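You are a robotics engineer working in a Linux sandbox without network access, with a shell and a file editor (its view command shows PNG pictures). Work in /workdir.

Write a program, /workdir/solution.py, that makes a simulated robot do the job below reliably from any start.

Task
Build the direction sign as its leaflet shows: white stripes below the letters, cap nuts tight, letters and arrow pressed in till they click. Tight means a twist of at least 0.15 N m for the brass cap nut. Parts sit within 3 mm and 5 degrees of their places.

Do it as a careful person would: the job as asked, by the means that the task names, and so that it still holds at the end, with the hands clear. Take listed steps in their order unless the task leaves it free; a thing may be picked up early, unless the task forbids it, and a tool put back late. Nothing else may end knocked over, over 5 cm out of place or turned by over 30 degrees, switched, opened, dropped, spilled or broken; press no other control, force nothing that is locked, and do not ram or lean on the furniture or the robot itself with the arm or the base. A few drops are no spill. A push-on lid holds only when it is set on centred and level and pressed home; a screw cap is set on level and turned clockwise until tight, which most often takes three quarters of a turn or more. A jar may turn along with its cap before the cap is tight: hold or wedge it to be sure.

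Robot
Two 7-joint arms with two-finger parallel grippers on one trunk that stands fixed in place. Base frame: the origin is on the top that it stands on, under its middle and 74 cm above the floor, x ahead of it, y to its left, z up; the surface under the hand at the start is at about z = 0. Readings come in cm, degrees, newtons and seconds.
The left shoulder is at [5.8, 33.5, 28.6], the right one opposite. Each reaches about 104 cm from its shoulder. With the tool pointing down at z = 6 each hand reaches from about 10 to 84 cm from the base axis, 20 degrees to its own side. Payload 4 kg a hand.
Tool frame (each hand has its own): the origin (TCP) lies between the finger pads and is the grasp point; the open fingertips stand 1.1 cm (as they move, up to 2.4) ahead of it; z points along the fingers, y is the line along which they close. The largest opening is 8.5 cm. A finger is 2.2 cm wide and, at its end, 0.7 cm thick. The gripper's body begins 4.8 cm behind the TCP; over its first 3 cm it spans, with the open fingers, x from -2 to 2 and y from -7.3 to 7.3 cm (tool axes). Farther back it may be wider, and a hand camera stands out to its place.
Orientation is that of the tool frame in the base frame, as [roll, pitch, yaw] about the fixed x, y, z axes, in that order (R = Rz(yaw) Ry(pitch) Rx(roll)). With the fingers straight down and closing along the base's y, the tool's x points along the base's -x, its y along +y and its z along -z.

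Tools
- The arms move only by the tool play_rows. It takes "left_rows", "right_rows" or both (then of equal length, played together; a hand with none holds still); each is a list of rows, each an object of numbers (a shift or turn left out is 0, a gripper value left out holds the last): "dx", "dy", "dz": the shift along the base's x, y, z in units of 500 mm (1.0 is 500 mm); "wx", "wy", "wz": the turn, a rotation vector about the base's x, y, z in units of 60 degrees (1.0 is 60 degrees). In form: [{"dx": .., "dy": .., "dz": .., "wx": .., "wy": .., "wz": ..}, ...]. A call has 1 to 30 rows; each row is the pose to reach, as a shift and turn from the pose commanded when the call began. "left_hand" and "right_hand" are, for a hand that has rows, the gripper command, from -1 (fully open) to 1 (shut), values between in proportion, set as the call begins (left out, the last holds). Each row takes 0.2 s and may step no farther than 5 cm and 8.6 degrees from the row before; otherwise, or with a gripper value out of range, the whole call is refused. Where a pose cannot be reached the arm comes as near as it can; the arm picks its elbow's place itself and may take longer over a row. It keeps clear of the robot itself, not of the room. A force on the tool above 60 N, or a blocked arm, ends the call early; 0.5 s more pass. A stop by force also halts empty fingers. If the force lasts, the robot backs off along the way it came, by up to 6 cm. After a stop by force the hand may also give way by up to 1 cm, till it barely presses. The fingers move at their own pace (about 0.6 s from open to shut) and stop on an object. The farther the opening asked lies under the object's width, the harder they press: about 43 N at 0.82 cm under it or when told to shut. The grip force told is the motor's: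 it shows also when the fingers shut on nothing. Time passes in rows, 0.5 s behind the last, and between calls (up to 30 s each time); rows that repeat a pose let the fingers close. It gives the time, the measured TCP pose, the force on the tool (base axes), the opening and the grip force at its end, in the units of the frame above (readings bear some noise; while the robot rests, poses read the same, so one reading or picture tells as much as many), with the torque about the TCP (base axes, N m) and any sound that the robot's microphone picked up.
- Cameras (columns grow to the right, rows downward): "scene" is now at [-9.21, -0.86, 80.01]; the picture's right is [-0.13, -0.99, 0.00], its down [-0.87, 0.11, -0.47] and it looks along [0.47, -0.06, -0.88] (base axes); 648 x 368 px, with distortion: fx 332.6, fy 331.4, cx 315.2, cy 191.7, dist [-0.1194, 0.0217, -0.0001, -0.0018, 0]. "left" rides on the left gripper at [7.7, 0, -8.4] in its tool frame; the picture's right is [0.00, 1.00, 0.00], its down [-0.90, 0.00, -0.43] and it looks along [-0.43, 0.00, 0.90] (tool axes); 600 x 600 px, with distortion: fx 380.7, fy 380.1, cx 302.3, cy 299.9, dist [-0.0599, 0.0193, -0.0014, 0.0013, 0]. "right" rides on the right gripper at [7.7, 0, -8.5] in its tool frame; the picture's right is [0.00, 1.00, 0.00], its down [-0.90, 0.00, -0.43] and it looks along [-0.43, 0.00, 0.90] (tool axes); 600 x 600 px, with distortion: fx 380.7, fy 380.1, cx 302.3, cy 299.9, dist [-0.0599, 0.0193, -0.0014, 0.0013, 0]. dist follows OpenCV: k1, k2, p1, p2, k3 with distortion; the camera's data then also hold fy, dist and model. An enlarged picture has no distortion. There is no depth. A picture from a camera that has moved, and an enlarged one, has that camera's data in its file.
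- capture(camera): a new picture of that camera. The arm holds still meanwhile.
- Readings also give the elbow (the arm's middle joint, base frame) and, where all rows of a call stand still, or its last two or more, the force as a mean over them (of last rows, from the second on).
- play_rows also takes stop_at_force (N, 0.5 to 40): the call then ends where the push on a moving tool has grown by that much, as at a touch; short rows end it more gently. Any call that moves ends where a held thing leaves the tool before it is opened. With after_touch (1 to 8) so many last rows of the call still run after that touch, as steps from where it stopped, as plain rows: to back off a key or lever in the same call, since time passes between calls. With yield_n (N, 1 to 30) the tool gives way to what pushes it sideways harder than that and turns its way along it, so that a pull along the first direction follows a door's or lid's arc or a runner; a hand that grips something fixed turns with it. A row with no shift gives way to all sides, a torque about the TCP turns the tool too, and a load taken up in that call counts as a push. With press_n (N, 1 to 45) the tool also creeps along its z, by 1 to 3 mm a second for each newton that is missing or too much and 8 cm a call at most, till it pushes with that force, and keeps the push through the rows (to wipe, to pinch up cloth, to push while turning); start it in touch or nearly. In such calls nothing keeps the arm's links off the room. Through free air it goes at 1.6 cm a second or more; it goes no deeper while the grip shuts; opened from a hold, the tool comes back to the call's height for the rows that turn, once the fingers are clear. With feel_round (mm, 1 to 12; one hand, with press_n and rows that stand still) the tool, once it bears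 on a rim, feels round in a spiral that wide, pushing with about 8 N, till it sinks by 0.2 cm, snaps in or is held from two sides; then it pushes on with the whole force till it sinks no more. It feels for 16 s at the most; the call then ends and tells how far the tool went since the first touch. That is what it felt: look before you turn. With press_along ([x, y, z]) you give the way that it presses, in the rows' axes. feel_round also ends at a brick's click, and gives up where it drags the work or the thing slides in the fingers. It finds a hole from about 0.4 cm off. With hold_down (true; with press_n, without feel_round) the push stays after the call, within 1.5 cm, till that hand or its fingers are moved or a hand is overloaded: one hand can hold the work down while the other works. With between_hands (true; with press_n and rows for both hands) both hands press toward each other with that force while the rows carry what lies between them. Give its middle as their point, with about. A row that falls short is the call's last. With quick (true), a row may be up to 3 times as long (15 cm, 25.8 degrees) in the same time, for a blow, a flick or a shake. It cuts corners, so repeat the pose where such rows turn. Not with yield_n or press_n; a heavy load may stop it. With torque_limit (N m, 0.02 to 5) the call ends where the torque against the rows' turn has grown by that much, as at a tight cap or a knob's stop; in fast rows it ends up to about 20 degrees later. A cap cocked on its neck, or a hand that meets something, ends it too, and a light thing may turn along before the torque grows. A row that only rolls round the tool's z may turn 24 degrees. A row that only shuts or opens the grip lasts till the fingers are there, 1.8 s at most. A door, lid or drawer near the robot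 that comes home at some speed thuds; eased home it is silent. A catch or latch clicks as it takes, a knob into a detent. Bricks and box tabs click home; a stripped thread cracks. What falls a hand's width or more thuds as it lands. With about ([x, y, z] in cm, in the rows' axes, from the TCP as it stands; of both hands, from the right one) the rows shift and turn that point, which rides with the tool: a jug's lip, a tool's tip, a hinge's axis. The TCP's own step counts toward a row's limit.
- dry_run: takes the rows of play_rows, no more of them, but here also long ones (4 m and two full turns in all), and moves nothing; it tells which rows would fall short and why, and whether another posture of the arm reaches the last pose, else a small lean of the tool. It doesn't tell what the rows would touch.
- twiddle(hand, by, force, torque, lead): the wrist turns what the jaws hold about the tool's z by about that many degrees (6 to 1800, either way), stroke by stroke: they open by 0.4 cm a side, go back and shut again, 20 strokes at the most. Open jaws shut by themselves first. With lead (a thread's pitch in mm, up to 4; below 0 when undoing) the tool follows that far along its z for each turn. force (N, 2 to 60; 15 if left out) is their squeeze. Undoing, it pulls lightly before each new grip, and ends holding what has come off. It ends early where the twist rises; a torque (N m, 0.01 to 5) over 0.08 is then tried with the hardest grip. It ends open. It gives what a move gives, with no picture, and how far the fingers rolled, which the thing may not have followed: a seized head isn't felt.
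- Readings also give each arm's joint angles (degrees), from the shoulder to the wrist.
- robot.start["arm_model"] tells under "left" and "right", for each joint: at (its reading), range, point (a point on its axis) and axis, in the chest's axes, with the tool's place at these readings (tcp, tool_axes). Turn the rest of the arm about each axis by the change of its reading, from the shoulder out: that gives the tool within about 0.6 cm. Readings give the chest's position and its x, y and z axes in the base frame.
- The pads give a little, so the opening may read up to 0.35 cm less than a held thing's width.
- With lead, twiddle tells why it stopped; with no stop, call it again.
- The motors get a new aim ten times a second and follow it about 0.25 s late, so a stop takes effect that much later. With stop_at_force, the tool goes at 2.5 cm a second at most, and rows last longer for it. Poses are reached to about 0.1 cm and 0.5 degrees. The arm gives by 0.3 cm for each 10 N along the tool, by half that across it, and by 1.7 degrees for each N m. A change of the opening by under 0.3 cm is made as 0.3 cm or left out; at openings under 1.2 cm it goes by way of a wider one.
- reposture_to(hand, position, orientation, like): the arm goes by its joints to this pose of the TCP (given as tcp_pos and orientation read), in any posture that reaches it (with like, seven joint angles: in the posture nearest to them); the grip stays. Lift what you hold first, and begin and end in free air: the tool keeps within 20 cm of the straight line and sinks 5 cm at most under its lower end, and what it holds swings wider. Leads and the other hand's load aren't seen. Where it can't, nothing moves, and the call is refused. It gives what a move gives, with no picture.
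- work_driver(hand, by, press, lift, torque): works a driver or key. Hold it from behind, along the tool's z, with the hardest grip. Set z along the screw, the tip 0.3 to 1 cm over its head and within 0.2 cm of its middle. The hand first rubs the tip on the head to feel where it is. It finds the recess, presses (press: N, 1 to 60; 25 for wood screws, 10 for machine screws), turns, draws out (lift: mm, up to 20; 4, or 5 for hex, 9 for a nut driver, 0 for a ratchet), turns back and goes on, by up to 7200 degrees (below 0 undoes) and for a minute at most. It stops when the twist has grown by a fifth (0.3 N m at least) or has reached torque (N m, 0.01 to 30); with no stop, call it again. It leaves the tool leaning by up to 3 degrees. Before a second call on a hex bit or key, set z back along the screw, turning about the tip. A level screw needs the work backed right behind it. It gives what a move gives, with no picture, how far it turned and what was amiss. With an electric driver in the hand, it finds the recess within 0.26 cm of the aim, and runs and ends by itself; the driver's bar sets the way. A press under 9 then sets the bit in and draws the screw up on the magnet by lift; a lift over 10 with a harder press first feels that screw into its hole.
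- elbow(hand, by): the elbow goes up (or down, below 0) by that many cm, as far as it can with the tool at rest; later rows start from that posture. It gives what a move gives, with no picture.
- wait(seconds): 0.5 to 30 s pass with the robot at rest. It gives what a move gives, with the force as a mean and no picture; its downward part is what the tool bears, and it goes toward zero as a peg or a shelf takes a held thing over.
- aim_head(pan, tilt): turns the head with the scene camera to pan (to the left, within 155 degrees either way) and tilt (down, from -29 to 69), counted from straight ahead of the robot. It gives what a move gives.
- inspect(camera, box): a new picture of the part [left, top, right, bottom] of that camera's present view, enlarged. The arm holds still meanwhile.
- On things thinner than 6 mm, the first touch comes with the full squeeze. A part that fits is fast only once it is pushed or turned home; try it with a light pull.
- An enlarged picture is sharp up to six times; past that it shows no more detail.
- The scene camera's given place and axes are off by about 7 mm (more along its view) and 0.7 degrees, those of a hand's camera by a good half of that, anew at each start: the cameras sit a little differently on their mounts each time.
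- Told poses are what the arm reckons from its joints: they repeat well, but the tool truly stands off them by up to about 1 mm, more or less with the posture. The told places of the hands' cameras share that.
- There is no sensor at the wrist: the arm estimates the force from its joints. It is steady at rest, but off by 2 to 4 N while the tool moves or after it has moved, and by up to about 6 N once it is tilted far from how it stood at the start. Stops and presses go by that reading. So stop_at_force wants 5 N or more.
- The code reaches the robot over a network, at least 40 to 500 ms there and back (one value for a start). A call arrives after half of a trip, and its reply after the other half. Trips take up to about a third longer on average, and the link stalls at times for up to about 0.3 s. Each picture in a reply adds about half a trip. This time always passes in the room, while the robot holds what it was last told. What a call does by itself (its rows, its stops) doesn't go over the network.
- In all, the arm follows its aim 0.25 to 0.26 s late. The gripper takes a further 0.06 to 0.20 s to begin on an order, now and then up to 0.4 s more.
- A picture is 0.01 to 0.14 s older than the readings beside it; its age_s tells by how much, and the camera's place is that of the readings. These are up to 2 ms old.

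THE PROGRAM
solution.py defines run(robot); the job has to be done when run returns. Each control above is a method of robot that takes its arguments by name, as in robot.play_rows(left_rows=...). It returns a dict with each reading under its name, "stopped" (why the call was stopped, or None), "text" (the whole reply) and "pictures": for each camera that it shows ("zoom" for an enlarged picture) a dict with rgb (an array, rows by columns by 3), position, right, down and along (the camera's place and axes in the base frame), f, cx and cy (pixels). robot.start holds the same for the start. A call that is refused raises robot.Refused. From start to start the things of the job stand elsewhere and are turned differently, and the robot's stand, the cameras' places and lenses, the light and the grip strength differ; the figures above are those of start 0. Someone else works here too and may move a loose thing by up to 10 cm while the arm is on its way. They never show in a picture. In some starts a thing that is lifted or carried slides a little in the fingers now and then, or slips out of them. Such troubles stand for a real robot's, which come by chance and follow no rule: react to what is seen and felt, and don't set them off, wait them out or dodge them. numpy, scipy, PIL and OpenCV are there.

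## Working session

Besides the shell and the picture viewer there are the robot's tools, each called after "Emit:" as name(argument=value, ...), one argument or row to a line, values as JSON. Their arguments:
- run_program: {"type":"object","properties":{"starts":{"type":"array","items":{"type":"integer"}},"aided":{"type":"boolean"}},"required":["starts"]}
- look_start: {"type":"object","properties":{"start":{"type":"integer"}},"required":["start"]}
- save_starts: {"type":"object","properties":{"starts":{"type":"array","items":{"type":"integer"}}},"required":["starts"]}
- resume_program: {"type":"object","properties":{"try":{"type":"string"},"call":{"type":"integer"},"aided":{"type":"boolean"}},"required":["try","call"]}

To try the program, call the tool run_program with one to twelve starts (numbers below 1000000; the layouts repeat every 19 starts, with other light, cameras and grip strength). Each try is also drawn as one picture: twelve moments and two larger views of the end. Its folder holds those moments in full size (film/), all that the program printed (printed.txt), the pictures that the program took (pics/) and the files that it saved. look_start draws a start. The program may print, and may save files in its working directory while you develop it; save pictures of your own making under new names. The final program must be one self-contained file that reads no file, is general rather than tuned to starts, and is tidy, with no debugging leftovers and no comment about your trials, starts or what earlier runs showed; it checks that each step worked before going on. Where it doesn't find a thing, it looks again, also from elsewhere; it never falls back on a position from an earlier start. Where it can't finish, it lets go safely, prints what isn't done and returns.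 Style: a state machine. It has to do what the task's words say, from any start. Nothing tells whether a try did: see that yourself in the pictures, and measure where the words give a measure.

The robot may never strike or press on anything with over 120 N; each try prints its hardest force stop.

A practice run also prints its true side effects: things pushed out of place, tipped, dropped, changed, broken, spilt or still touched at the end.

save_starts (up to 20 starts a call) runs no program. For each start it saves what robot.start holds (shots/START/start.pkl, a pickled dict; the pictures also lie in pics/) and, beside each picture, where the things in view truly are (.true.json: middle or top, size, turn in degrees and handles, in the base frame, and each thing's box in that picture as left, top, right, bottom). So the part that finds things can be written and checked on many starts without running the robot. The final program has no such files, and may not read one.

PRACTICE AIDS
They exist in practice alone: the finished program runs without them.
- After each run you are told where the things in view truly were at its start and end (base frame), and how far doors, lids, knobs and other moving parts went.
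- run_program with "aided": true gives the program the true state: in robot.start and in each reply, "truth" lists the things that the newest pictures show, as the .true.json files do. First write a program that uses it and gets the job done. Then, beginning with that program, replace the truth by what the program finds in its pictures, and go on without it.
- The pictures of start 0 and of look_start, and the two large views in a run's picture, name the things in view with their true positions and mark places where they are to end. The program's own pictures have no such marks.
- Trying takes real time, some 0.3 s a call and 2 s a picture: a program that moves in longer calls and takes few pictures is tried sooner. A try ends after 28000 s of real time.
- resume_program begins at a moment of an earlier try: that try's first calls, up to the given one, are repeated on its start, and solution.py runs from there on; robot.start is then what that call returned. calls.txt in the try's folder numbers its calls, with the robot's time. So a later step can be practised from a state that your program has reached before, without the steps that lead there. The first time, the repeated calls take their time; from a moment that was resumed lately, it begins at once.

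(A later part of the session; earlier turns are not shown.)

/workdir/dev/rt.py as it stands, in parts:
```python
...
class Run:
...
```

```bash
cd /workdir; cat src/80_job.py
```

```text
# ---------------------------------------------------------------- the job

ROLL_STEP, PRESS_FORCE = 22.5, 45
MOST_TROUBLES, SPARE_TRIES = 30, 8


def load_spheres(shape, held):
    """Spheres round a held part, in the tool frame."""
    if shape.radius < 4:
        return np.array([(*apply(held, shape.middle), shape.radius)])
    return np.array([(*apply(held, (x, y, 0.3)), 2.0) for x in np.linspace(-12.6, 12.6, 10) for y in (-1.5, 1.5)])


class Job:
    """A state machine: each state is a method that returns the next one, or raises Trouble."""

    def __init__(self, robot):
        self.body, self.bench = Body(robot), Bench()
        self.eyes = Eyes(self.body, self.bench)
        self.watcher = Watcher(self.eyes)
        self.hand = HANDS[0]
        self.ready = False
        self.troubles = 0
        self.tries = dict.fromkeys(ORDER, 0)
        self.faults, self.reviewed = [], set()
        self.begin(None)

    def begin(self, part):
        """Forgets all about the last part."""
        self.part = part
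        self.transfer = self.first_view = self.axis = None
        self.seat = None            # where the part is going, relative to the plate
        self.held = None            # its pose in the tool frame while the fingers have it
        self.placed = False         # it has been let go at its seat
        self.fast = False           # it has been turned tight or pressed home
        self.misses = self.efforts = self.to_turn = self.body.clicks = 0

    def run(self, state):
        while state:
            DEBUG_STEP(self, state)
            try:
                state = state()
            except Exception as trouble:
                DEBUG; isinstance(trouble, Trouble) or DEBUG("CRASH", __import__("traceback").format_exc())
                DEBUG("TROUBLE", trouble, self.body.tool(self.hand)[:3, 3].round(1), self.body.opening(self.hand))
                print(f"{state.__name__}: {str(trouble)[:100]}")
                self.troubles += 1
                if self.troubles > MOST_TROUBLES + 4:
                    break
                state = self.recover
        self.report()

    def report(self):
        faults = self.faults + [f"{len(self.bench.free_seats(kind))} {kind} not built in" for kind in self.bench.to_do()]
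        print("Not done: " + "; ".join(faults) if faults else "The sign is built.")

    def tool_for(self, height):
        """The tool pose at which the held part is so far above its goal."""
        return shift(z=height) @ self.transfer.goal @ inverse(self.held)

    def height(self):
        return (self.body.tool(self.hand) - self.tool_for(0))[2, 3]

    def plan(self):
        kind, plate = self.part.kind, self.bench.plate.frame
        planner = Planner(self.body, self.bench, self.part, self.eyes.grid[self.eyes.unseen])
        self.transfer, final = planner.plan([plate @ seat for seat in self.bench.free_seats(kind)], kind == "nut", 0.55 * (kind == "I"))
        self.hand = self.transfer.hand
        self.seat = min(self.bench.free_seats(kind), key=lambda seat: distance(plate @ seat, self.transfer.goal)) if final else None
        DEBUG("plan", kind, self.part.middle.round(1), self.hand, "final" if final else "by way of", self.transfer.goal[:3, 3].round(1), "cost", round(self.transfer.cost, 1), "grasp", self.transfer.grasp.width, self.transfer.grasp.angle, self.transfer.grasp.offset, self.transfer.grasp.depth, round(self.transfer.grasp.quality, 2))

    # ---- finding and taking a part

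    def set_up(self):
        self.eyes.set_up()
        self.ready = True
        return self.choose

    def choose(self):
        """Picks the next part in the leaflet's order. A letter that cannot be done is left out."""
        self.begin(None)
        if self.troubles > MOST_TROUBLES:
            return self.finish
        tired = [kind for kind in self.bench.to_do() if self.tries[kind] > SPARE_TRIES + 2 * KIT.get(kind, 1)]
        kind = next((kind for kind in self.bench.to_do() if not (kind in LETTERS and kind in tired)), None)
        if kind is None or kind in tired:
            return self.review
        self.tries[kind] += 1
        parts = self.eyes.hunt(kind)
        if not parts:
            self.tries[kind] += SPARE_TRIES
            raise Trouble(f"no {kind} was found")
        here = self.body.tool(self.hand)[:3, 3]
        self.begin(min(parts, key=lambda part: (part.failures, np.linalg.norm(part.middle - here))))
        with contextlib.suppress(Trouble):
            self.plan()
        return self.look

    def look(self):
        """Finds the part anew from above and plans its way from where it really lies."""
        yaw = yaw_of(self.transfer.start @ self.transfer.grasp.tool if self.transfer else self.body.tool(self.hand))
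        self.part, self.first_view = self.watcher.find_again(self.part, self.hand, yaw)
        if self.part is None:
            return self.choose
        self.seat = self.bench.seat_of(self.part)
        if self.seat is not None:
            self.bench.loose.remove(self.part)
            self.placed = True
            return self.check
        self.plan()
        return self.take

    def take(self):
        body, hand, part, grasp = self.body, self.hand, self.part, self.transfer.grasp
        tool = self.transfer.start @ grasp.tool
        body.travel(hand, tool @ shift(z=-HOVER), [tool], grasp.width + FINGER_PLAY)
        frame = self.watcher.refine(hand, part, self.transfer.start, self.first_view)
        if frame is None:
            raise Trouble(f"the {part.kind} is not where it was")
        part.frame = self.transfer.start = frame
        depth = grasp.pinch.depths(frame, grasp.angle, lambda points: self.bench.gap(points, part))[grasp.offset]
        grasp = self.transfer.grasp = Grasp(grasp.pinch, grasp.angle, grasp.offset, min(depth, grasp.depth), grasp.flipped)
        tool = frame @ grasp.tool
        body.move(hand, tool @ shift(z=-HOVER), tool @ shift(z=-2.2), step=2)
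        if body.line(hand, tool, step=0.5, stop_at_force=10):
            raise Trouble("the fingers touched something")
        body.grip(hand, 0, 1)
        DEBUG("gripped", body.opening(hand), body.reading[hand + "_finger_force"], body.force(hand), twist_between(tool, body.tool(hand)).round(3))
        if not self.holding():
            raise Trouble(f"the fingers missed the {part.kind}")
        self.bench.loose.remove(part)
        self.hold(inverse(grasp.tool))
        body.rise(hand)
        return self.put_down if self.seat is None else self.aim

    def hold(self, held):
        self.held = held
        self.body.arms[self.hand].load = np.zeros((0, 4)) if held is None else load_spheres(self.part.shape, held)

    def holding(self):
        return abs(self.body.opening(self.hand) - self.transfer.grasp.width + 0.1) < 0.4

    def check_held(self):
        """Finds how the part lies in the fingers; returns the picture."""
        body, hand, part = self.body, self.hand, self.part
        picture = body.view_of(hand, apply(body.tool(hand) @ self.held, part.shape.middle), part.shape.radius + 1.5)
        held = self.watcher.in_hand(hand, part, self.held, picture) if self.holding() else None
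        if held is None:
            raise Trouble(f"the {part.kind} is not in the fingers as it should be")
        self.hold(held)
        return self.with_load(picture)

    def with_load(self, picture):
        picture.cover.append((self.part.shape, self.body.tool(self.hand) @ self.held))
        return picture

    def let_go(self):
        """Opens the fingers if they grip something, and backs off along them."""
        body, hand = self.body, self.hand
        if body.reading[hand + "_finger_force"] > 8 and body.opening(hand) > 0.1:
            body.grip(hand, body.opening(hand) + FINGER_PLAY, 2)
        self.hold(None)
        body.line(hand, body.tool(hand) @ shift(z=-HOVER), step=1.5)

    def set_down(self, tool):
        """Lowers the part to a tool pose, or till it touches, and leaves it there."""
        self.body.line(self.hand, tool, step=0.3, stop_at_force=8)
        self.part.frame = self.body.tool(self.hand) @ self.held
        self.bench.loose.append(self.part)
        self.let_go()
        return self.choose

    def put_down(self):
        """Puts the part on the table, from where it can be taken in a better way."""
        self.body.travel(self.hand, self.tool_for(3), [self.tool_for(0)])
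        self.check_held()
        self.body.move(self.hand, self.tool_for(2))
        return self.set_down(self.tool_for(0))

    # ---- building it in

    def overview(self):
        """The pose near the goal from which the camera sees most of the sign past the held part."""
        body, hand, sign = self.body, self.hand, self.bench.whole_sign()
        over = self.tool_for(entry_depth(self.part.kind))
        asides = [(6, side, 4) for side in (-8, 8)] if self.part.kind in ROW_ACROSS else []
        options = []
        for x, y, z in asides + [(0, 0, 8)]:
            tool = shift(z=z) @ over @ shift(x, y)
            posture, _ = body.reach(hand, [tool, over], TRAVEL_FLOOR)
            if posture is not None:
                view = body.foreseen(hand, tool, posture)
                points = apply(self.bench.plate.frame, sign.edges_seen_from(apply(inverse(self.bench.plate.frame), view.eye))[0])
                options.append((view.shows(points, [(self.part.shape, tool @ self.held)]).sum(), tool))
        return max(options, key=lambda option: option[0], default=(0, shift(z=3) @ over))[1]

    def aim(self):
        """Finds the held part and its seat in the same pictures."""
        body, hand, kind = self.body, self.hand, self.part.kind
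        body.travel(hand, self.overview(), [self.tool_for(entry_depth(kind) + 2), self.tool_for(0)])
        self.check_held()
        far = self.with_load(body.picture(hand))
        if not self.watcher.locate_sign([far], (0.6, 0.4) + COARSE_TO_FINE):
            return self.follow_sign
        self.set_goal(self.bench.plate.frame @ self.seat)
        body.move(hand, self.tool_for(entry_depth(kind) + 2))
        body.rest(hand)
        close = self.check_held()
        near = self.with_load(body.picture(hand))
        if not self.watcher.locate_sign([far, near], COARSE_TO_FINE[2:]):
            return self.follow_sign
        self.set_goal(self.watcher.locate_seat(kind, self.seat, [near, close]))
        return self.insert

    def set_goal(self, seat):
        """Of the ways in which the part fits its seat, it keeps the one that was planned."""
        self.transfer.goal = min(equivalents(self.part.kind, seat), key=lambda frame: np.linalg.norm(twist_between(frame, self.transfer.goal)[3:]))

    def follow_sign(self):
        """The sign is not where it was: finds it again from the head."""
        self.misses += 1
        self.eyes.find_plate()
        if self.misses > 2:
            raise Trouble("the sign does not look as it should")
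        self.set_goal(self.bench.plate.frame @ self.seat)
        return self.aim

    def insert(self):
        body, hand, kind = self.body, self.hand, self.part.kind
        entry = entry_depth(kind)
        body.move(hand, self.tool_for(entry + 0.4), step=1)
        body.trim(hand, self.tool_for(entry + 0.4))
        DEBUG("over the seat", twist_between(self.tool_for(entry + 0.4), body.tool(hand)).round(3), body.force(hand))
        lowest = 0.4 if kind == "I" else 0.15 if kind in LETTERS else 0.0
        stopped = body.line(hand, self.tool_for(lowest), step=0.2, stop_at_force=10)
        DEBUG("inserted", kind, "height", round(self.height(), 3), bool(stopped), body.force(hand), twist_between(self.tool_for(self.height()), body.tool(hand)).round(3))
        if not self.holding():
            raise Trouble(f"the {kind} has left the fingers")
        if self.height() < (entry + 0.15 if kind == "nut" else entry - 0.2):
            return self.start_thread if kind == "nut" else self.release
        self.misses += 1
        if self.misses > 3:
            raise Trouble(f"the {kind} does not go in")
        return self.feel if self.misses > 1 and kind != "nut" else self.aim

    def feel(self):
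        """Feels round for the holes with a light push."""
        body, hand, kind = self.body, self.hand, self.part.kind
        body.play(hand, [body.aims[hand]] * 2, press_n=9, feel_round=3, press_along=[0, 0, -1])
        DEBUG("felt", round(self.height(), 3), body.force(hand), twist_between(self.tool_for(self.height()), body.tool(hand)).round(3))
        if not self.holding() or self.height() > entry_depth(kind) - 0.3:
            return self.aim
        body.line(hand, shift(z=-max(self.height() - 0.4, 0)) @ body.tool(hand), step=0.2, stop_at_force=10)
        return self.release

    def release(self):
        self.placed = True
        self.let_go()
        return self.check

    def check(self):
        """Looks whether the part is in its seat, and has it made fast if it still has to be."""
        kind, seat = self.part.kind, self.bench.plate.frame @ self.seat
        near = distance(self.body.tool(self.hand), seat) < 12
        height = self.watcher.seated(self.hand, kind, self.seat) if near else None
        if height is None:
            self.hand, _ = self.watcher.find_sign(self.hand)
            seat = self.bench.plate.frame @ self.seat
            self.hand = self.watcher.view_from_above(seat[:3, 3], 20, self.hand, yaw_of(self.body.tool(self.hand)))
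            height = self.watcher.seated(self.hand, kind, self.seat)
        if height is None:
            self.part.frame, self.placed = seat, False
            self.watcher.find_again(self.part, self.hand, yaw_of(self.body.tool(self.hand)))
            raise Trouble(f"the {kind} is not in its seat")
        if kind in LETTERS:
            self.fast = self.efforts > 0 and height < 0.1 and (self.body.clicks > 0 or self.efforts > 2)
        if (kind in LETTERS or kind == "nut") and not self.fast:
            self.efforts += 1
            if self.efforts <= 3:
                return self.press if kind in LETTERS else self.return_to_nut
            if not (kind in LETTERS and self.body.clicks):
                self.faults.append(f"the {kind} is in place but not fast")
        self.bench.built.append(Part(kind, self.seat))
        return self.choose

    # ---- nuts

    def start_thread(self):
        """Turns the nut on its stud with a light push, until it can be let go."""
        body, hand = self.body, self.hand
        tool = body.tool(hand)
        about = pose(apply(tool, self.held[:3, 3]))
        self.placed = True
        self.hold(None)
        if body.line(hand, *(shift(z=-0.15) @ about @ spin(z=-angle) @ inverse(about) @ tool for angle in np.linspace(0, FIRST_STROKE, 18))):
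            raise Trouble("the hand was stopped at the nut")
        self.axis, self.to_turn = about[:3, 3], 360 * NUT_TURNS - FIRST_STROKE
        return self.tighten

    def return_to_nut(self):
        """Brings a hand back round a nut that is on its stud."""
        body, options = self.body, []
        self.axis = apply(self.bench.plate.frame, self.seat[:3, 3])
        for hand, yaw in itertools.product(HANDS, range(0, 360, 30)):
            tool = self.at_nut(yaw)
            _, cost = body.reach(hand, [shift(z=HOVER) @ tool] + [tool @ spin(z=angle) for angle in (0, 45, 90, 135)])
            options.append((cost + (hand != self.hand), hand, tool))
        _, self.hand, tool = min(options, key=lambda option: option[0])
        body.travel(self.hand, shift(z=HOVER) @ tool, [tool], NUT_WIDTH + FINGER_PLAY)
        height = self.watcher.seated(self.hand, "nut", self.seat)
        self.axis = apply(self.bench.plate.frame, self.seat[:3, 3])
        if height is None or body.line(self.hand, self.at_nut(yaw_of(tool)), step=0.5, stop_at_force=10):
            raise Trouble("the fingers do not get round the nut")
        self.to_turn = 360 * max(height / NUT_PITCH, 1)
        return self.tighten

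    def at_nut(self, yaw):
        """The tool pose for turning the nut."""
        level = (self.bench.plate.frame @ self.seat)[2, 3] + 0.3 + finger_reach(NUT_WIDTH)
        return pointing_down((*self.axis[:2], level), yaw)

    def roll_room(self, tool, way):
        """The angles through which the hand can roll from a pose where it stands, one for each row."""
        arm = self.body.arms[self.hand]
        posture, angles = self.body.posture(self.hand), []
        for angle in way * ROLL_STEP * np.arange(1, 12):
            wrist = max(abs(posture[6]), 130)
            (posture,), (reached,) = arm.settle(posture, tool @ spin(z=angle))
            if (not reached or arm.limit_room(posture) < 4 or abs(posture[6]) > wrist
                    or self.body.clearance(self.hand, posture, None, False)[0] < 0.3):
                break
            angles.append(angle)
        return angles

    def roll(self, way, most=360):
        """Rolls the hand about the nut's axis, clockwise with the thread's lead or back; returns by how much."""
        body, hand = self.body, self.hand
        tool = self.at_nut(yaw_of(body.aims[hand]))
        angles = self.roll_room(tool, way)[:math.ceil(most / ROLL_STEP)]
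        rolled = [tool @ spin(z=angle) @ shift(z=max(angle, 0) / 360 * NUT_PITCH) for angle in angles]
        if body.play(hand, subdivide(body.aims[hand], [tool]) + rolled):
            raise Trouble("the hand was stopped at the nut")
        DEBUG("roll", way * len(angles) * ROLL_STEP, body.posture(hand).round(), (body.tool(hand) - tool)[:3, 3].round(2), body.force(hand), body.reading[hand + "_ft_torque"][2], level=2)
        return len(angles) * ROLL_STEP

    def tighten(self):
        """Turns the nut with the hardest grip until a further full turn no longer lowers it."""
        body, hand = self.body, self.hand
        wanted, before = self.to_turn, math.inf
        body.grip(hand, NUT_WIDTH + FINGER_PLAY, 1)
        self.roll(-1)
        for _ in range(6):
            while wanted > 0:
                if abs(body.grip(hand, 0, 1) - NUT_WIDTH) > 0.4:
                    raise Trouble("the nut is not between the fingers")
                turned = self.roll(1, max(wanted, 2 * ROLL_STEP))
                if turned < 2 * ROLL_STEP:
                    raise Trouble("there is no room to turn the nut")
                wanted -= turned
                body.grip(hand, NUT_WIDTH + FINGER_PLAY, 1)
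                self.roll(-1)
            height = self.watcher.seated(hand, "nut", self.seat)
            if height is None:
                raise Trouble("the nut is not on its stud")
            if before - height < NUT_PITCH / 2 and height < 0.25:
                self.fast = True
                return self.release
            wanted, before = 360, height
        raise Trouble("the nut does not come tight")

    # ---- letters

    def press(self):
        """Presses a letter home with the shut fingertips, between its pins."""
        body, pins = self.body, np.array(LETTERS[self.part.kind][2])
        frame = self.bench.plate.frame @ self.seat
        top = apply(frame, (*pins.mean(axis=0), LETTER_THICKNESS)) + finger_reach(0) * UP
        line = heading(frame) + math.degrees(math.atan2(*(pins[1] - pins[0])[::-1]))
        solid = self.part.shape.prisms[0].across(pins.mean(axis=0)) < 0.1       # else the fingertips have to span the hollow
        yaws = [yaw_of(body.tool(self.hand))] * bool(solid) + [line, line + 180]
        options = []
        for hand, yaw in itertools.product(HANDS, yaws):
            tool = pointing_down(top, yaw)
            _, cost = body.reach(hand, [shift(z=2) @ tool, shift(z=-2) @ tool])
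            away = np.linalg.norm(twist_between(body.tool(hand), tool)[3:]) / 60 + 3 * (hand != self.hand)
            options.append((cost + away, hand, tool))
        _, hand, tool = min(options, key=lambda option: option[0])
        self.hand = hand
        body.travel(hand, shift(z=2) @ tool, [tool], 0)
        body.trim(hand, shift(z=2) @ tool, 0.1)
        body.line(hand, tool, step=0.3, stop_at_force=8)
        DEBUG("touch", (body.tool(hand) - tool)[:3, 3].round(3), body.force(hand))
        if (body.tool(hand) - tool)[2, 3] > 0.6:
            raise Trouble("something lies over the letter")
        body.play(hand, [body.aims[hand]] * 12, press_n=PRESS_FORCE)
        if not body.clicks and self.efforts > 1:
            body.line(hand, shift(z=-0.3) @ body.aims[hand], step=0.05)
        DEBUG("pressed", (body.tool(hand) - tool)[:3, 3].round(3), body.force(hand), body.clicks)
        body.move(hand, shift(z=1) @ tool, step=1)
        body.move(hand, shift(z=HOVER - 1) @ tool, opening=5)
        return self.check

    # ---- when a step has not worked, and the end

    def recover(self):
        """Gets the hand clear, and goes on from what is known."""
        body, hand, part = self.body, self.hand, self.part
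        if self.held is not None:
            body.grip(hand, 0, 2)
            if self.holding():
                return self.put_back
            self.hold(None)
            part.frame = shift(*body.tool(hand)[:2, 3])
            self.placed = self.seat is not None and distance(part.frame, self.bench.plate.frame @ self.seat) < 6
            body.rise(hand)
            if not self.placed:
                self.watcher.find_again(part, hand, yaw_of(body.tool(hand)))
        elif body.raised(hand, body.tool(hand))[2, 3] > body.tool(hand)[2, 3] + 0.1:
            self.let_go()
        if self.troubles > MOST_TROUBLES:
            return self.finish
        if part is not None:
            part.failures += 1
        return self.check if self.placed else self.choose if self.ready else self.set_up

    def put_back(self):
        """Returns the part to where it was taken from; if that has failed, sets it down on the spot."""
        self.efforts += 1
        self.part.failures += 1
        if self.efforts > 2:
            return self.set_down(shift(z=-apply(self.body.tool(self.hand) @ self.held, self.part.shape.corners)[:, 2].min()) @ self.body.tool(self.hand))
        tool = self.transfer.start @ self.transfer.grasp.tool
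        self.body.travel(self.hand, self.body.raised(self.hand, tool), [tool])
        return self.set_down(tool)

    def review(self):
        """Looks over the whole sign; a nut or letter that does not show in its place is checked from close by."""
        if self.bench.built:
            self.hand, picture = self.watcher.find_sign(self.hand)
            for part in self.bench.built:
                key = part.frame.tobytes()
                if part.kind in (*LETTERS, "nut") and key not in self.reviewed and not self.watcher.shows_built(picture, part):
                    self.reviewed.add(key)
                    self.bench.built.remove(part)
                    self.begin(part)
                    self.seat, self.placed, self.fast, self.efforts, self.body.clicks = part.frame, True, True, 1, 1
                    return self.check
        return self.finish

    def finish(self):
        for hand in HANDS:
            self.body.park(hand)
        return None


def run(robot):
    DEBUG; robot = DebugRobot(robot)
    DEBUG; return DEBUG_RUN(robot, None if DEBUG_RESUME else Job(robot))
    job = Job(robot)
    job.run(job.set_up)
```

```bash
cd /workdir; ls runs | tail -15; cat dev/L dev/V dev/rt.py dev/ed.py; W=230 dev/L 019_start8 0 90 | cut -c1-230 | tail -40
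```

```text
014_start0
015_start0
016_start0
017_start0
018_start0
019_start0
019_start1
019_start2
019_start3
019_start4
019_start5
019_start6
019_start7
019_start8
019_start9
#!/bin/bash
# L run from to [pattern]
awk -v a=$2 -v b=$3 '{ if (match($0,/^\[[0-9]+/)) c=substr($0,2,RLENGTH-1)+0; else if ($0 ~ /^  +\[/) next; if (c>=a && c<=b) print }' /workdir/runs/$1/log.txt | grep -E "${4:-.}" | sed 's/  */ /g' | cut -c1-${W:-170}
#!/usr/bin/env python3
# V run name... : montage of debug pictures
import sys,cv2,numpy as np,glob,os
sys.path.insert(0,'/workdir/dev'); from mont import mont
ims,ls=[],[]; run=None
for a in sys.argv[1:]:
    if 'start' in a: run=a; continue
    for f in sorted(glob.glob(f'/workdir/runs/{run}/d{a.zfill(4) if a.isdigit() else a}*.jpg')): ims.append(cv2.imread(f)[:,:,::-1]); ls.append(run[4:]+' '+os.path.basename(f)[1:-4])
mont(ims,'/workdir/view/a.png',cols=int(os.environ.get('C',min(3,len(ims)))),size=int(os.environ.get('S',500)),labels=ls)
from t import *
import sol, glob, os
class Run:
    def __init__(s,name):
        s.dir='/workdir/runs/'+name
        s.calls=[l.split() for l in open(s.dir+'/calls.txt')]
        pc=[int(c[0]) for c in s.calls if c[-1] in('capture','inspect')]
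        fs=[f for f in sorted(glob.glob(s.dir+'/pics/*.png'),key=lambda f:int(os.path.basename(f).split('_')[0])) if not os.path.basename(f).startswith('000')]
        s.replies={}
        if os.path.exists(s.dir+'/replies.pkl'):
            with open(s.dir+'/replies.pkl','rb') as f:
                while True:
                    try: c,n,k,r=pickle.load(f); s.replies[c]=(n,k,r)
                    except EOFError: break
            pc=[c for c,(n,k,r) in s.replies.items() if n in('capture','inspect')]
            fs=fs[-len(pc):]
        s.files=dict(zip(pc,fs))
        s.states=sorted(int(os.path.basename(f)[1:5]) for f in glob.glob(s.dir+'/s*.pkz'))
    def job(s,call):
        c=max(x for x in s.states if x<=call)
        job,name,_=debug_load(f'{s.dir}/s{c:04d}.pkz',Replay(s,c)); job.state=name; job.call=c
        return job
    def data(s,call):
        f=s.files[call]
        if s.replies: d=dict(next(iter(s.replies[call][2]['pictures'].values())))
        else: d=json.load(open(f[:-4]+'.json'))
        d['rgb']=cv2.imread(f)[:,:,::-1]; return d
    def reading(s,call):
        return next(s.replies[c][2] for c in range(call,0,-1) if 'clock' in s.replies.get(c,(0,0,{}))[2] and 'left_tcp_pos' in s.replies[c][2])
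    def pic(s,job,call,cam=None):
        b=job.body
        if s.replies: cam=s.replies[call][1]['camera']; b.reading=s.reading(call)
        return b.covered(Picture(b.cameras[cam],s.data(call)))
class Replay:
    class Refused(Exception): pass
    def __init__(s,run,call): s.run,s.at=run,call
    def __getattr__(s,name):
        def g(**k):
            s.at+=1; n,k0,r=s.run.replies[s.at]; assert n==name,(s.at,n,name); sol.DEBUG_STATE['calls']=s.at
            if n in('capture','inspect'): r=dict(r,pictures={next(iter(r['pictures'])):s.run.data(s.at)})
            return r
        return g
def sub(path, old, new, count=1):
    path='/workdir/src/'+path; s=open(path).read(); assert old in s, (path, old); open(path,'w').write(s.replace(old,new,count))
def between(path, a, b, new):
    "replace from a up to (not including) b"
    path='/workdir/src/'+path; s=open(path).read(); i=s.index(a); j=s.index(b,i+1) if b else len(s); open(path,'w').write(s[:i]+new+s[j:])
[50 82s] seen scene
[50 82s] seen scene
[50 82s] seen scene
[50 82s] == choose left cpu 12
[50 82s] plan barrel [31.6 34.1 0.9] right final [38.1 -1.2 1.2] cost 1.2 grasp 1.88 0 0.0 0.75 0.89
[50 82s] == look barrel right cpu 16
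[53 111s] seen right ('barrel', [31.4, 34.5, 0.9], 0.97)
[53 111s] plan barrel [31.4 34.5 0.9] right final [38.1 -1.2 1.2] cost 0.4 grasp 1.88 0 0.0 0.75 0.89
[53 111s] == take barrel right cpu 18
[55 115s] refined barrel [31.282 34.43 0.854] [-0.02 -0.12 -0.05 0.22 -0.27 -0. ] [0.21 0.93]
[55 115s] TROUBLE the barrel is not where it was [31.3 34.5 6.5] 2.67
[55 115s] == recover barrel right cpu 18
[56 117s] == choose barrel right cpu 18
[56 117s] plan barrel [48.4 32.8 0.9] left final [38.1 -1.2 1.2] cost 0.3 grasp 1.88 0 0.0 0.75 0.89
[56 117s] == look barrel left cpu 20
[60 129s] seen left ('barrel', [48.4, 33.2, 0.9], 0.94)
[60 129s] plan barrel [48.4 33.2 0.9] left final [38.1 -1.2 1.2] cost 0.2 grasp 1.88 0 0.0 0.75 0.89
[60 129s] == take barrel left cpu 21
[60 129s] reposture left [ 15. 32. -11. 99. 27. 61. -130.] [ -0. 33. -0. 109. 0. 39. 150.]
[63 148s] refined barrel [48.35 33.154 0.925] [-0.03 -0.01 0.02 -0.32 0.49 -0. ] [0.86 0.93]
[66 153s] gripped 1.89 43.0 [ 0.2 -0.7 0.4] [ 0.003 -0.048 0.047 -0.215 0.008 0.1 ]
[67 154s] == aim barrel left cpu 21
[70 158s] in hand barrel [-0.097 0.044 0.088 0.006 -0.802 -0.014] 0.97 opening 1.89
[71 158s] plate [ 32.932 -13.477 0.015] -92.6 [ 0.295 -0.007 0.015 0.131 0.053 0.429] 0.68 0.67
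[74 162s] in hand barrel [-0.004 0.004 0.006 0.106 -0.085 -0.016] 0.94 opening 1.89
[75 162s] plate [ 32.932 -13.482 0.033] -92.59 [ 0.005 0. 0.018 -0.023 0.008 0.004] 0.76 0.8
[75 162s] seat stud [-0.002 0.005 -0. 0.001 0.001 0.004] 0.86
[75 162s] == insert barrel left cpu 22
[80 169s] over the seat [-0.049 0.003 0.04 0.079 -0.162 0.129] [ 0.4 -0.8 0.2]
[81 174s] inserted barrel height 0.04 False [-0.2 0.2 0.9] [ 0.02 -0.015 0. 0.079 -0.162 0.129]
[81 174s] == release barrel left cpu 22
[83 177s] == check barrel left cpu 22
[84 177s] seated barrel [ 0.024 -0.015 0.114 0.066 0.032 0.002] 0.98 [ 32.942 -13.495 0.033] -92.59
[84 177s] == choose barrel left cpu 22
[84 177s] plan barrel [50.4 -6.1 0.9] left final [ 36.9 -25.9 1.2] cost 0.2 grasp 1.88 0 0.0 0.75 0.89
[84 177s] == look barrel left cpu 23
[88 182s] seen left ('nut', [46.3, -10.1, 0.6], 0.9) ('barrel', [50.2, -6.1, 0.9], 0.94)
[88 182s] plan barrel [50.2 -6.1 0.9] left final [ 36.9 -25.9 1.2] cost 0.2 grasp 1.88 0 0.0 0.75 0.89
[88 182s] == take barrel left cpu 25
[90 186s] refined barrel [50.197 -6.107 0.904] [-0.02 -0.01 0. -0.16 0.32 0. ] [0.86 0.93]
```

```bash
cd /workdir; W=200 dev/L 019_start8 90 900 "refined|seen (l|r)|TROUBLE" | head -40; dev/V 019_start8 55; ls runs/019_start8/pics | sed -n 25,36p
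```

```text
[90 186s] refined barrel [50.197 -6.107 0.904] [-0.02 -0.01 0. -0.16 0.32 0. ] [0.86 0.93]
[116 229s] seen right ('barrel', [18.9, 18.2, 0.9], 0.96)
[118 232s] refined barrel [19.047 18. 0.845] [ 0.01 -0.23 -0.06 0.17 -0.35 0. ] [0.13 0.94]
[118 232s] TROUBLE the barrel is not where it was [18.9 18.2 6.6] 2.67
[121 236s] seen right ('barrel', [19.0, 18.2, 0.9], 0.96)
[123 239s] refined barrel [19.044 17.977 0.894] [-0.02 -0.21 -0.01 0.12 -0.49 -0. ] [0.15 0.96]
[123 239s] TROUBLE the barrel is not where it was [18.9 18.2 6.6] 2.67
[127 246s] seen right ('barrel', [31.4, 34.4, 0.9], 0.83)
[129 250s] refined barrel [31.222 34.422 0.978] [-0.12 -0.07 0.07 -0.34 -0.02 0. ] [0.41 0.94]
[161 294s] seen right ('barrel', [19.1, 18.3, 0.9], 0.97)
[163 298s] refined barrel [19.067 18.483 0.849] [-0.01 -0.16 -0.05 0.66 -0.65 -0. ] [0.2 0.97]
[163 298s] TROUBLE the barrel is not where it was [19.8 18.8 6.6] 2.59
[166 304s] seen right ('barrel', [19.1, 18.3, 0.9], 0.93)
[168 308s] refined barrel [19.057 18.478 0.83 ] [-0. -0.13 -0.07 0.63 -0.59 -0. ] [0.25 0.94]
[168 308s] TROUBLE the barrel is not where it was [19.8 18.8 6.6] 2.59
[171 314s] seen right ('barrel', [19.1, 18.3, 0.9], 0.94)
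[173 318s] refined barrel [19.058 18.479 0.834] [-0. -0.14 -0.07 0.62 -0.61 -0. ] [0.25 0.97]
[173 318s] TROUBLE the barrel is not where it was [19.9 18.9 6.6] 2.59
[176 323s] seen right ('barrel', [19.1, 18.3, 0.9], 0.96)
[178 327s] refined barrel [19.077 18.487 0.853] [-0.01 -0.14 -0.05 0.62 -0.63 -0. ] [0.26 0.96]
[178 327s] TROUBLE the barrel is not where it was [19.9 18.8 6.6] 2.59
[181 333s] seen right ('barrel', [19.1, 18.3, 0.9], 0.97)
[183 337s] refined barrel [19.049 18.479 0.849] [ 0.02 -0.17 -0.05 0.66 -0.57 -0. ] [0.24 0.94]
[183 337s] TROUBLE the barrel is not where it was [19.8 18.9 6.7] 2.59
[186 342s] seen right ('barrel', [19.1, 18.4, 0.9], 0.93)
[188 347s] refined barrel [19.072 18.475 0.889] [-0.01 -0.12 -0.01 0.71 -0.62 -0. ] [0.26 0.95]
[188 347s] TROUBLE the barrel is not where it was [19.8 18.8 6.7] 2.59
[191 352s] seen right ('barrel', [19.1, 18.3, 0.9], 0.93)
[193 356s] refined barrel [19.07 18.472 0.816] [-0.02 -0.12 -0.09 0.68 -0.6 -0. ] [0.27 0.95]
[193 356s] TROUBLE the barrel is not where it was [19.8 18.9 6.6] 2.59
[196 362s] seen right ('barrel', [19.1, 18.3, 0.9], 0.94)
[198 366s] refined barrel [19.071 18.487 0.834] [-0.01 -0.14 -0.07 0.65 -0.58 -0. ] [0.24 0.94]
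[198 366s] TROUBLE the barrel is not where it was [19.8 18.8 6.6] 2.59
[201 371s] seen right ('barrel', [19.2, 18.3, 0.9], 0.97)
[203 376s] refined barrel [19.079 18.487 0.843] [-0.01 -0.17 -0.06 0.62 -0.64 -0. ] [0.23 0.95]
[203 376s] TROUBLE the barrel is not where it was [19.9 18.8 6.6] 2.59
[206 381s] seen right ('barrel', [19.1, 18.3, 0.9], 0.93)
[208 385s] refined barrel [19.065 18.48 0.837] [-0.01 -0.14 -0.07 0.65 -0.64 -0. ] [0.26 0.95]
[208 385s] TROUBLE the barrel is not where it was [19.9 18.8 6.6] 2.59
[211 391s] seen right ('barrel', [19.1, 18.3, 0.9], 0.98)
035_right.json
035_right.png
040_right.json
040_right.png
043_right.json
043_right.png
047_scene.json
047_scene.png
048_zoom.json
048_zoom.png
049_zoom.json
049_zoom.png
```

```bash
cd /workdir; for s in 0 1 2 3 4 5 6 7 8 9; do W=200 dev/L 019_start$s 0 70 "calibrated|head " ; done
```

```text
[15 30s] calibrated left [ 0.043 0.061 0.272 -0.121 0.019 0.061] [36.294 23.992 -0.051] [0.71 0.74 0.7 0.76 0.71 0.72]
[33 79s] calibrated right [-0.078 0.017 0.635 -0.58 -0.375 -0.013] [ 37.121 -37.954 1.592] [0.76 0.73 0.84 0.72 0.69 0.77]
[48 85s] head [ 0.15 -0.1 1.542 0.357 0.296 -0.323]
[16 28s] calibrated left [-0.438 -0.052 -0.403 -0.056 -0.063 -0.471] [36.237 9.04 -0.105] [0.69 0.66 0.63 0.68 0.62 0.64]
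[34 78s] calibrated right [-0.063 0.347 -1.305 0.177 0.134 -0.093] [ 37.04 -52.941 1.59 ] [0.77 0.74 0.77 0.72 0.63 0.73]
[49 85s] head [ 3.055 -0.156 1.136 0.589 -1.709 0.378]
[15 26s] calibrated left [-0.024 0.097 0.366 0.063 0.273 -0.388] [36.091 23.971 -0.052] [0.67 0.6 0.64 0.7 0.55 0.61]
[32 68s] calibrated right [-0.1 0.422 -0.829 0.505 0.319 -0.266] [ 37.075 -38.045 1.772] [0.73 0.55 0.7 0.61 0.6 0.63]
[44 73s] head [ 0.189 0.341 0.764 0.124 -0.559 -0.445]
[15 31s] calibrated left [-0.066 0.081 -0.285 -0.434 0.091 -0.495] [36.236 28.982 -0.159] [0.62 0.56 0.6 0.57 0.61 0.6 ]
[33 72s] calibrated right [ 0.594 0.256 0.514 -0.326 -0.158 0.779] [ 37.065 -33.247 1.381] [0.78 0.7 0.63 0.74 0.36 0.28]
[51 113s] calibrated right [ 0.643 0.64 0.407 0.169 0.375 -1.221] [ 37.095 -33.145 1.585] [0.78 0.6 0.87 0.81 0.72 0.79]
[66 120s] head [-2.4 -1.176 0.046 -1.003 1.351 -0.494]
[19 56s] calibrated left [ 0.22 -0.092 0.746 0.404 0.168 -0.616] [26.239 23.999 -0.092] [0.61 0.64 0.62 0.61 0.6 0.62]
[38 111s] calibrated right [ 0.234 -0.041 -0.887 -0.328 0.241 -0.348] [ 27.092 -38.043 1.583] [0.78 0.82 0.8 0.82 0.79 0.81]
[50 118s] head [-0.182 0.325 -0.304 0.14 0.109 0.242]
[15 30s] calibrated left [-0.35 -0.244 -0.384 0.076 -0.278 0.2 ] [36.247 18.983 -0.17 ] [0.75 0.66 0.71 0.75 0.62 0.72]
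[33 72s] calibrated right [ 0.258 0.421 -0.749 -0.171 0.05 0.327] [ 37.074 -43.022 1.582] [0.73 0.57 0.68 0.58 0.58 0.63]
[48 79s] head [-3.652 0.262 -1.533 -0.346 1.627 -0.609]
[15 30s] calibrated left [-0.063 -0.345 0.231 -0.113 -0.134 0.04 ] [36.222 19.053 -0.017] [0.76 0.73 0.73 0.8 0.67 0.75]
[33 70s] calibrated right [-0.11 0.507 0.377 0.477 0.653 -1.051] [ 36.921 -42.974 1.811] [0.73 0.53 0.81 0.59 0.6 0.65]
[45 76s] head [-0.023 -1.173 -1.575 -1.121 0.34 0.047]
[18 50s] calibrated left [ 0.038 0.678 -0.39 -0.159 -0.332 -0.509] [36.189 19.056 0.001] [0.7 0.68 0.66 0.76 0.64 0.64]
[36 100s] calibrated right [-0.106 -0.041 0.133 0.076 0.267 -0.187] [ 37.132 -43.044 1.577] [0.74 0.57 0.74 0.63 0.62 0.7 ]
[48 106s] head [ 2.384 1.32 1.506 1.254 -1.437 -1.046]
[15 32s] calibrated left [ 0.197 -0.205 0.469 -0.633 -0.093 0.002] [36.262 19.023 0.008] [0.68 0.68 0.69 0.69 0.67 0.68]
[33 75s] calibrated right [-0.404 -0.154 -0.234 -0.029 -0.755 1.658] [ 37.161 -43.011 1.464] [0.73 0.5 0.78 0.77 0.55 0.74]
[48 82s] head [-2.08 1.986 0.444 1.562 0.99 0.582]
[15 28s] calibrated left [-0.564 0.083 -0.324 -0.122 -0.162 -0.55 ] [36.172 19.015 -0.009] [0.68 0.65 0.66 0.65 0.63 0.64]
[33 65s] calibrated right [ 0.098 0.225 0.193 -0.063 -0.651 0.22 ] [ 37.052 -42.973 1.63 ] [0.74 0.66 0.75 0.64 0.62 0.69]
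[45 71s] head [ 0.193 -0.019 -0.19 0.031 -0.815 -0.215]
```

```bash
cd /workdir; dev/V 019_start2 644 653 662 670; W=200 dev/L 019_start2 636 672 "plan|refined|seen|TROUBLE|gripped"; cd dev; python3 -c "
from rt import *
r=Run('019_start2')
for c in (50,400,640,655,668):
    for k in range(c,0,-1):
        t=[e for e in r.replies[k][2].get('truth',[]) if 'T' in e['name'].split('_') or e['name'].endswith(' T')]
        if t: print(k,t[0]); break
"
```

```text
[636 1123s] plan T [19.7 20.8 2.6] right final [ 36.1 -14. 3.6] cost 0.7 grasp 4.2 0 0 0.45 0.83
[641 1135s] seen right ('T', [20.6, 20.9, 1.7], 0.55)
[641 1135s] plan T [20.6 20.9 1.7] right final [ 36.1 -14. 3.6] cost 0.6 grasp 4.2 0 0 0.45 0.83
[644 1149s] refined T [20.384 20.942 1.815] [ -0.28 -0.28 0.22 -15.49 14.85 0.38] [0.74 0.59]
[647 1154s] gripped 0.0 31.6 [0.5 0.4 2.3] [-0.016 -0.068 -0.033 0.108 0.066 -0.147]
[647 1154s] TROUBLE the fingers missed the T [20.8 20.8 4.2] 0.0
[648 1155s] plan T [20.4 20.9 1.8] right final [ 36.1 -14. 3.6] cost 2.3 grasp 4.2 -12 0 -0.0 0.5
[651 1167s] seen right ('T', [19.9, 20.5, 2.5], 0.74)
[651 1167s] plan T [19.9 20.5 2.5] right final [ 36.1 -14. 3.6] cost 0.7 grasp 4.2 0 0 0.45 0.83
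[653 1169s] refined T [19.875 20.641 1.438] [ 0.17 0.12 -1.09 -1. 0.56 -0.1 ] [0.76 0.91]
[656 1173s] gripped 0.0 30.2 [-0.8 -0.1 0.4] [-0.008 -0.033 -0.016 -0.165 0.19 0.018]
[656 1173s] TROUBLE the fingers missed the T [20.6 20.1 4.3] 0.0
[659 1182s] seen right ('T', [20.1, 20.5, 1.7], 0.6)
[659 1182s] plan T [20.1 20.5 1.7] right final [ 36.1 -14. 3.6] cost 0.6 grasp 4.2 0 0 0.45 0.83
[662 1196s] refined T [19.836 20.643 1.575] [ -0.44 -0.3 0.03 -15.56 20.72 0.46] [0.85 0.82]
[665 1201s] gripped 0.0 29.3 [ 0. -0.5 -1.1] [ 0.031 -0.005 -0.037 0.189 0.014 -0.138]
[665 1201s] TROUBLE the fingers missed the T [20.6 20.2 4.3] 0.0
[666 1202s] plan T [19.8 20.6 1.6] right by way of [46. 0. 0.8] cost 4.8 grasp 4.2 -12 0 -0.35 0.2
[668 1204s] seen right ('T', [19.9, 20.6, 2.7], 0.52)
[668 1204s] plan T [19.9 20.6 2.7] right final [ 36.1 -14. 3.6] cost 0.8 grasp 4.2 0 0 0.45 0.83
[670 1208s] refined T [19.939 20.517 2.532] [ 0.26 -0.02 -0.08 0.34 -11.97 -1.21] [0.58 0.41]Traceback (most recent call last):
  File "<string>", line 6, in <module>
    t=[e for e in r.replies[k][2].get('truth',[]) if 'T' in e['name'].split('_') or e['name'].endswith(' T')]
                  ~~~~~~~~~^^^
KeyError: 530
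```

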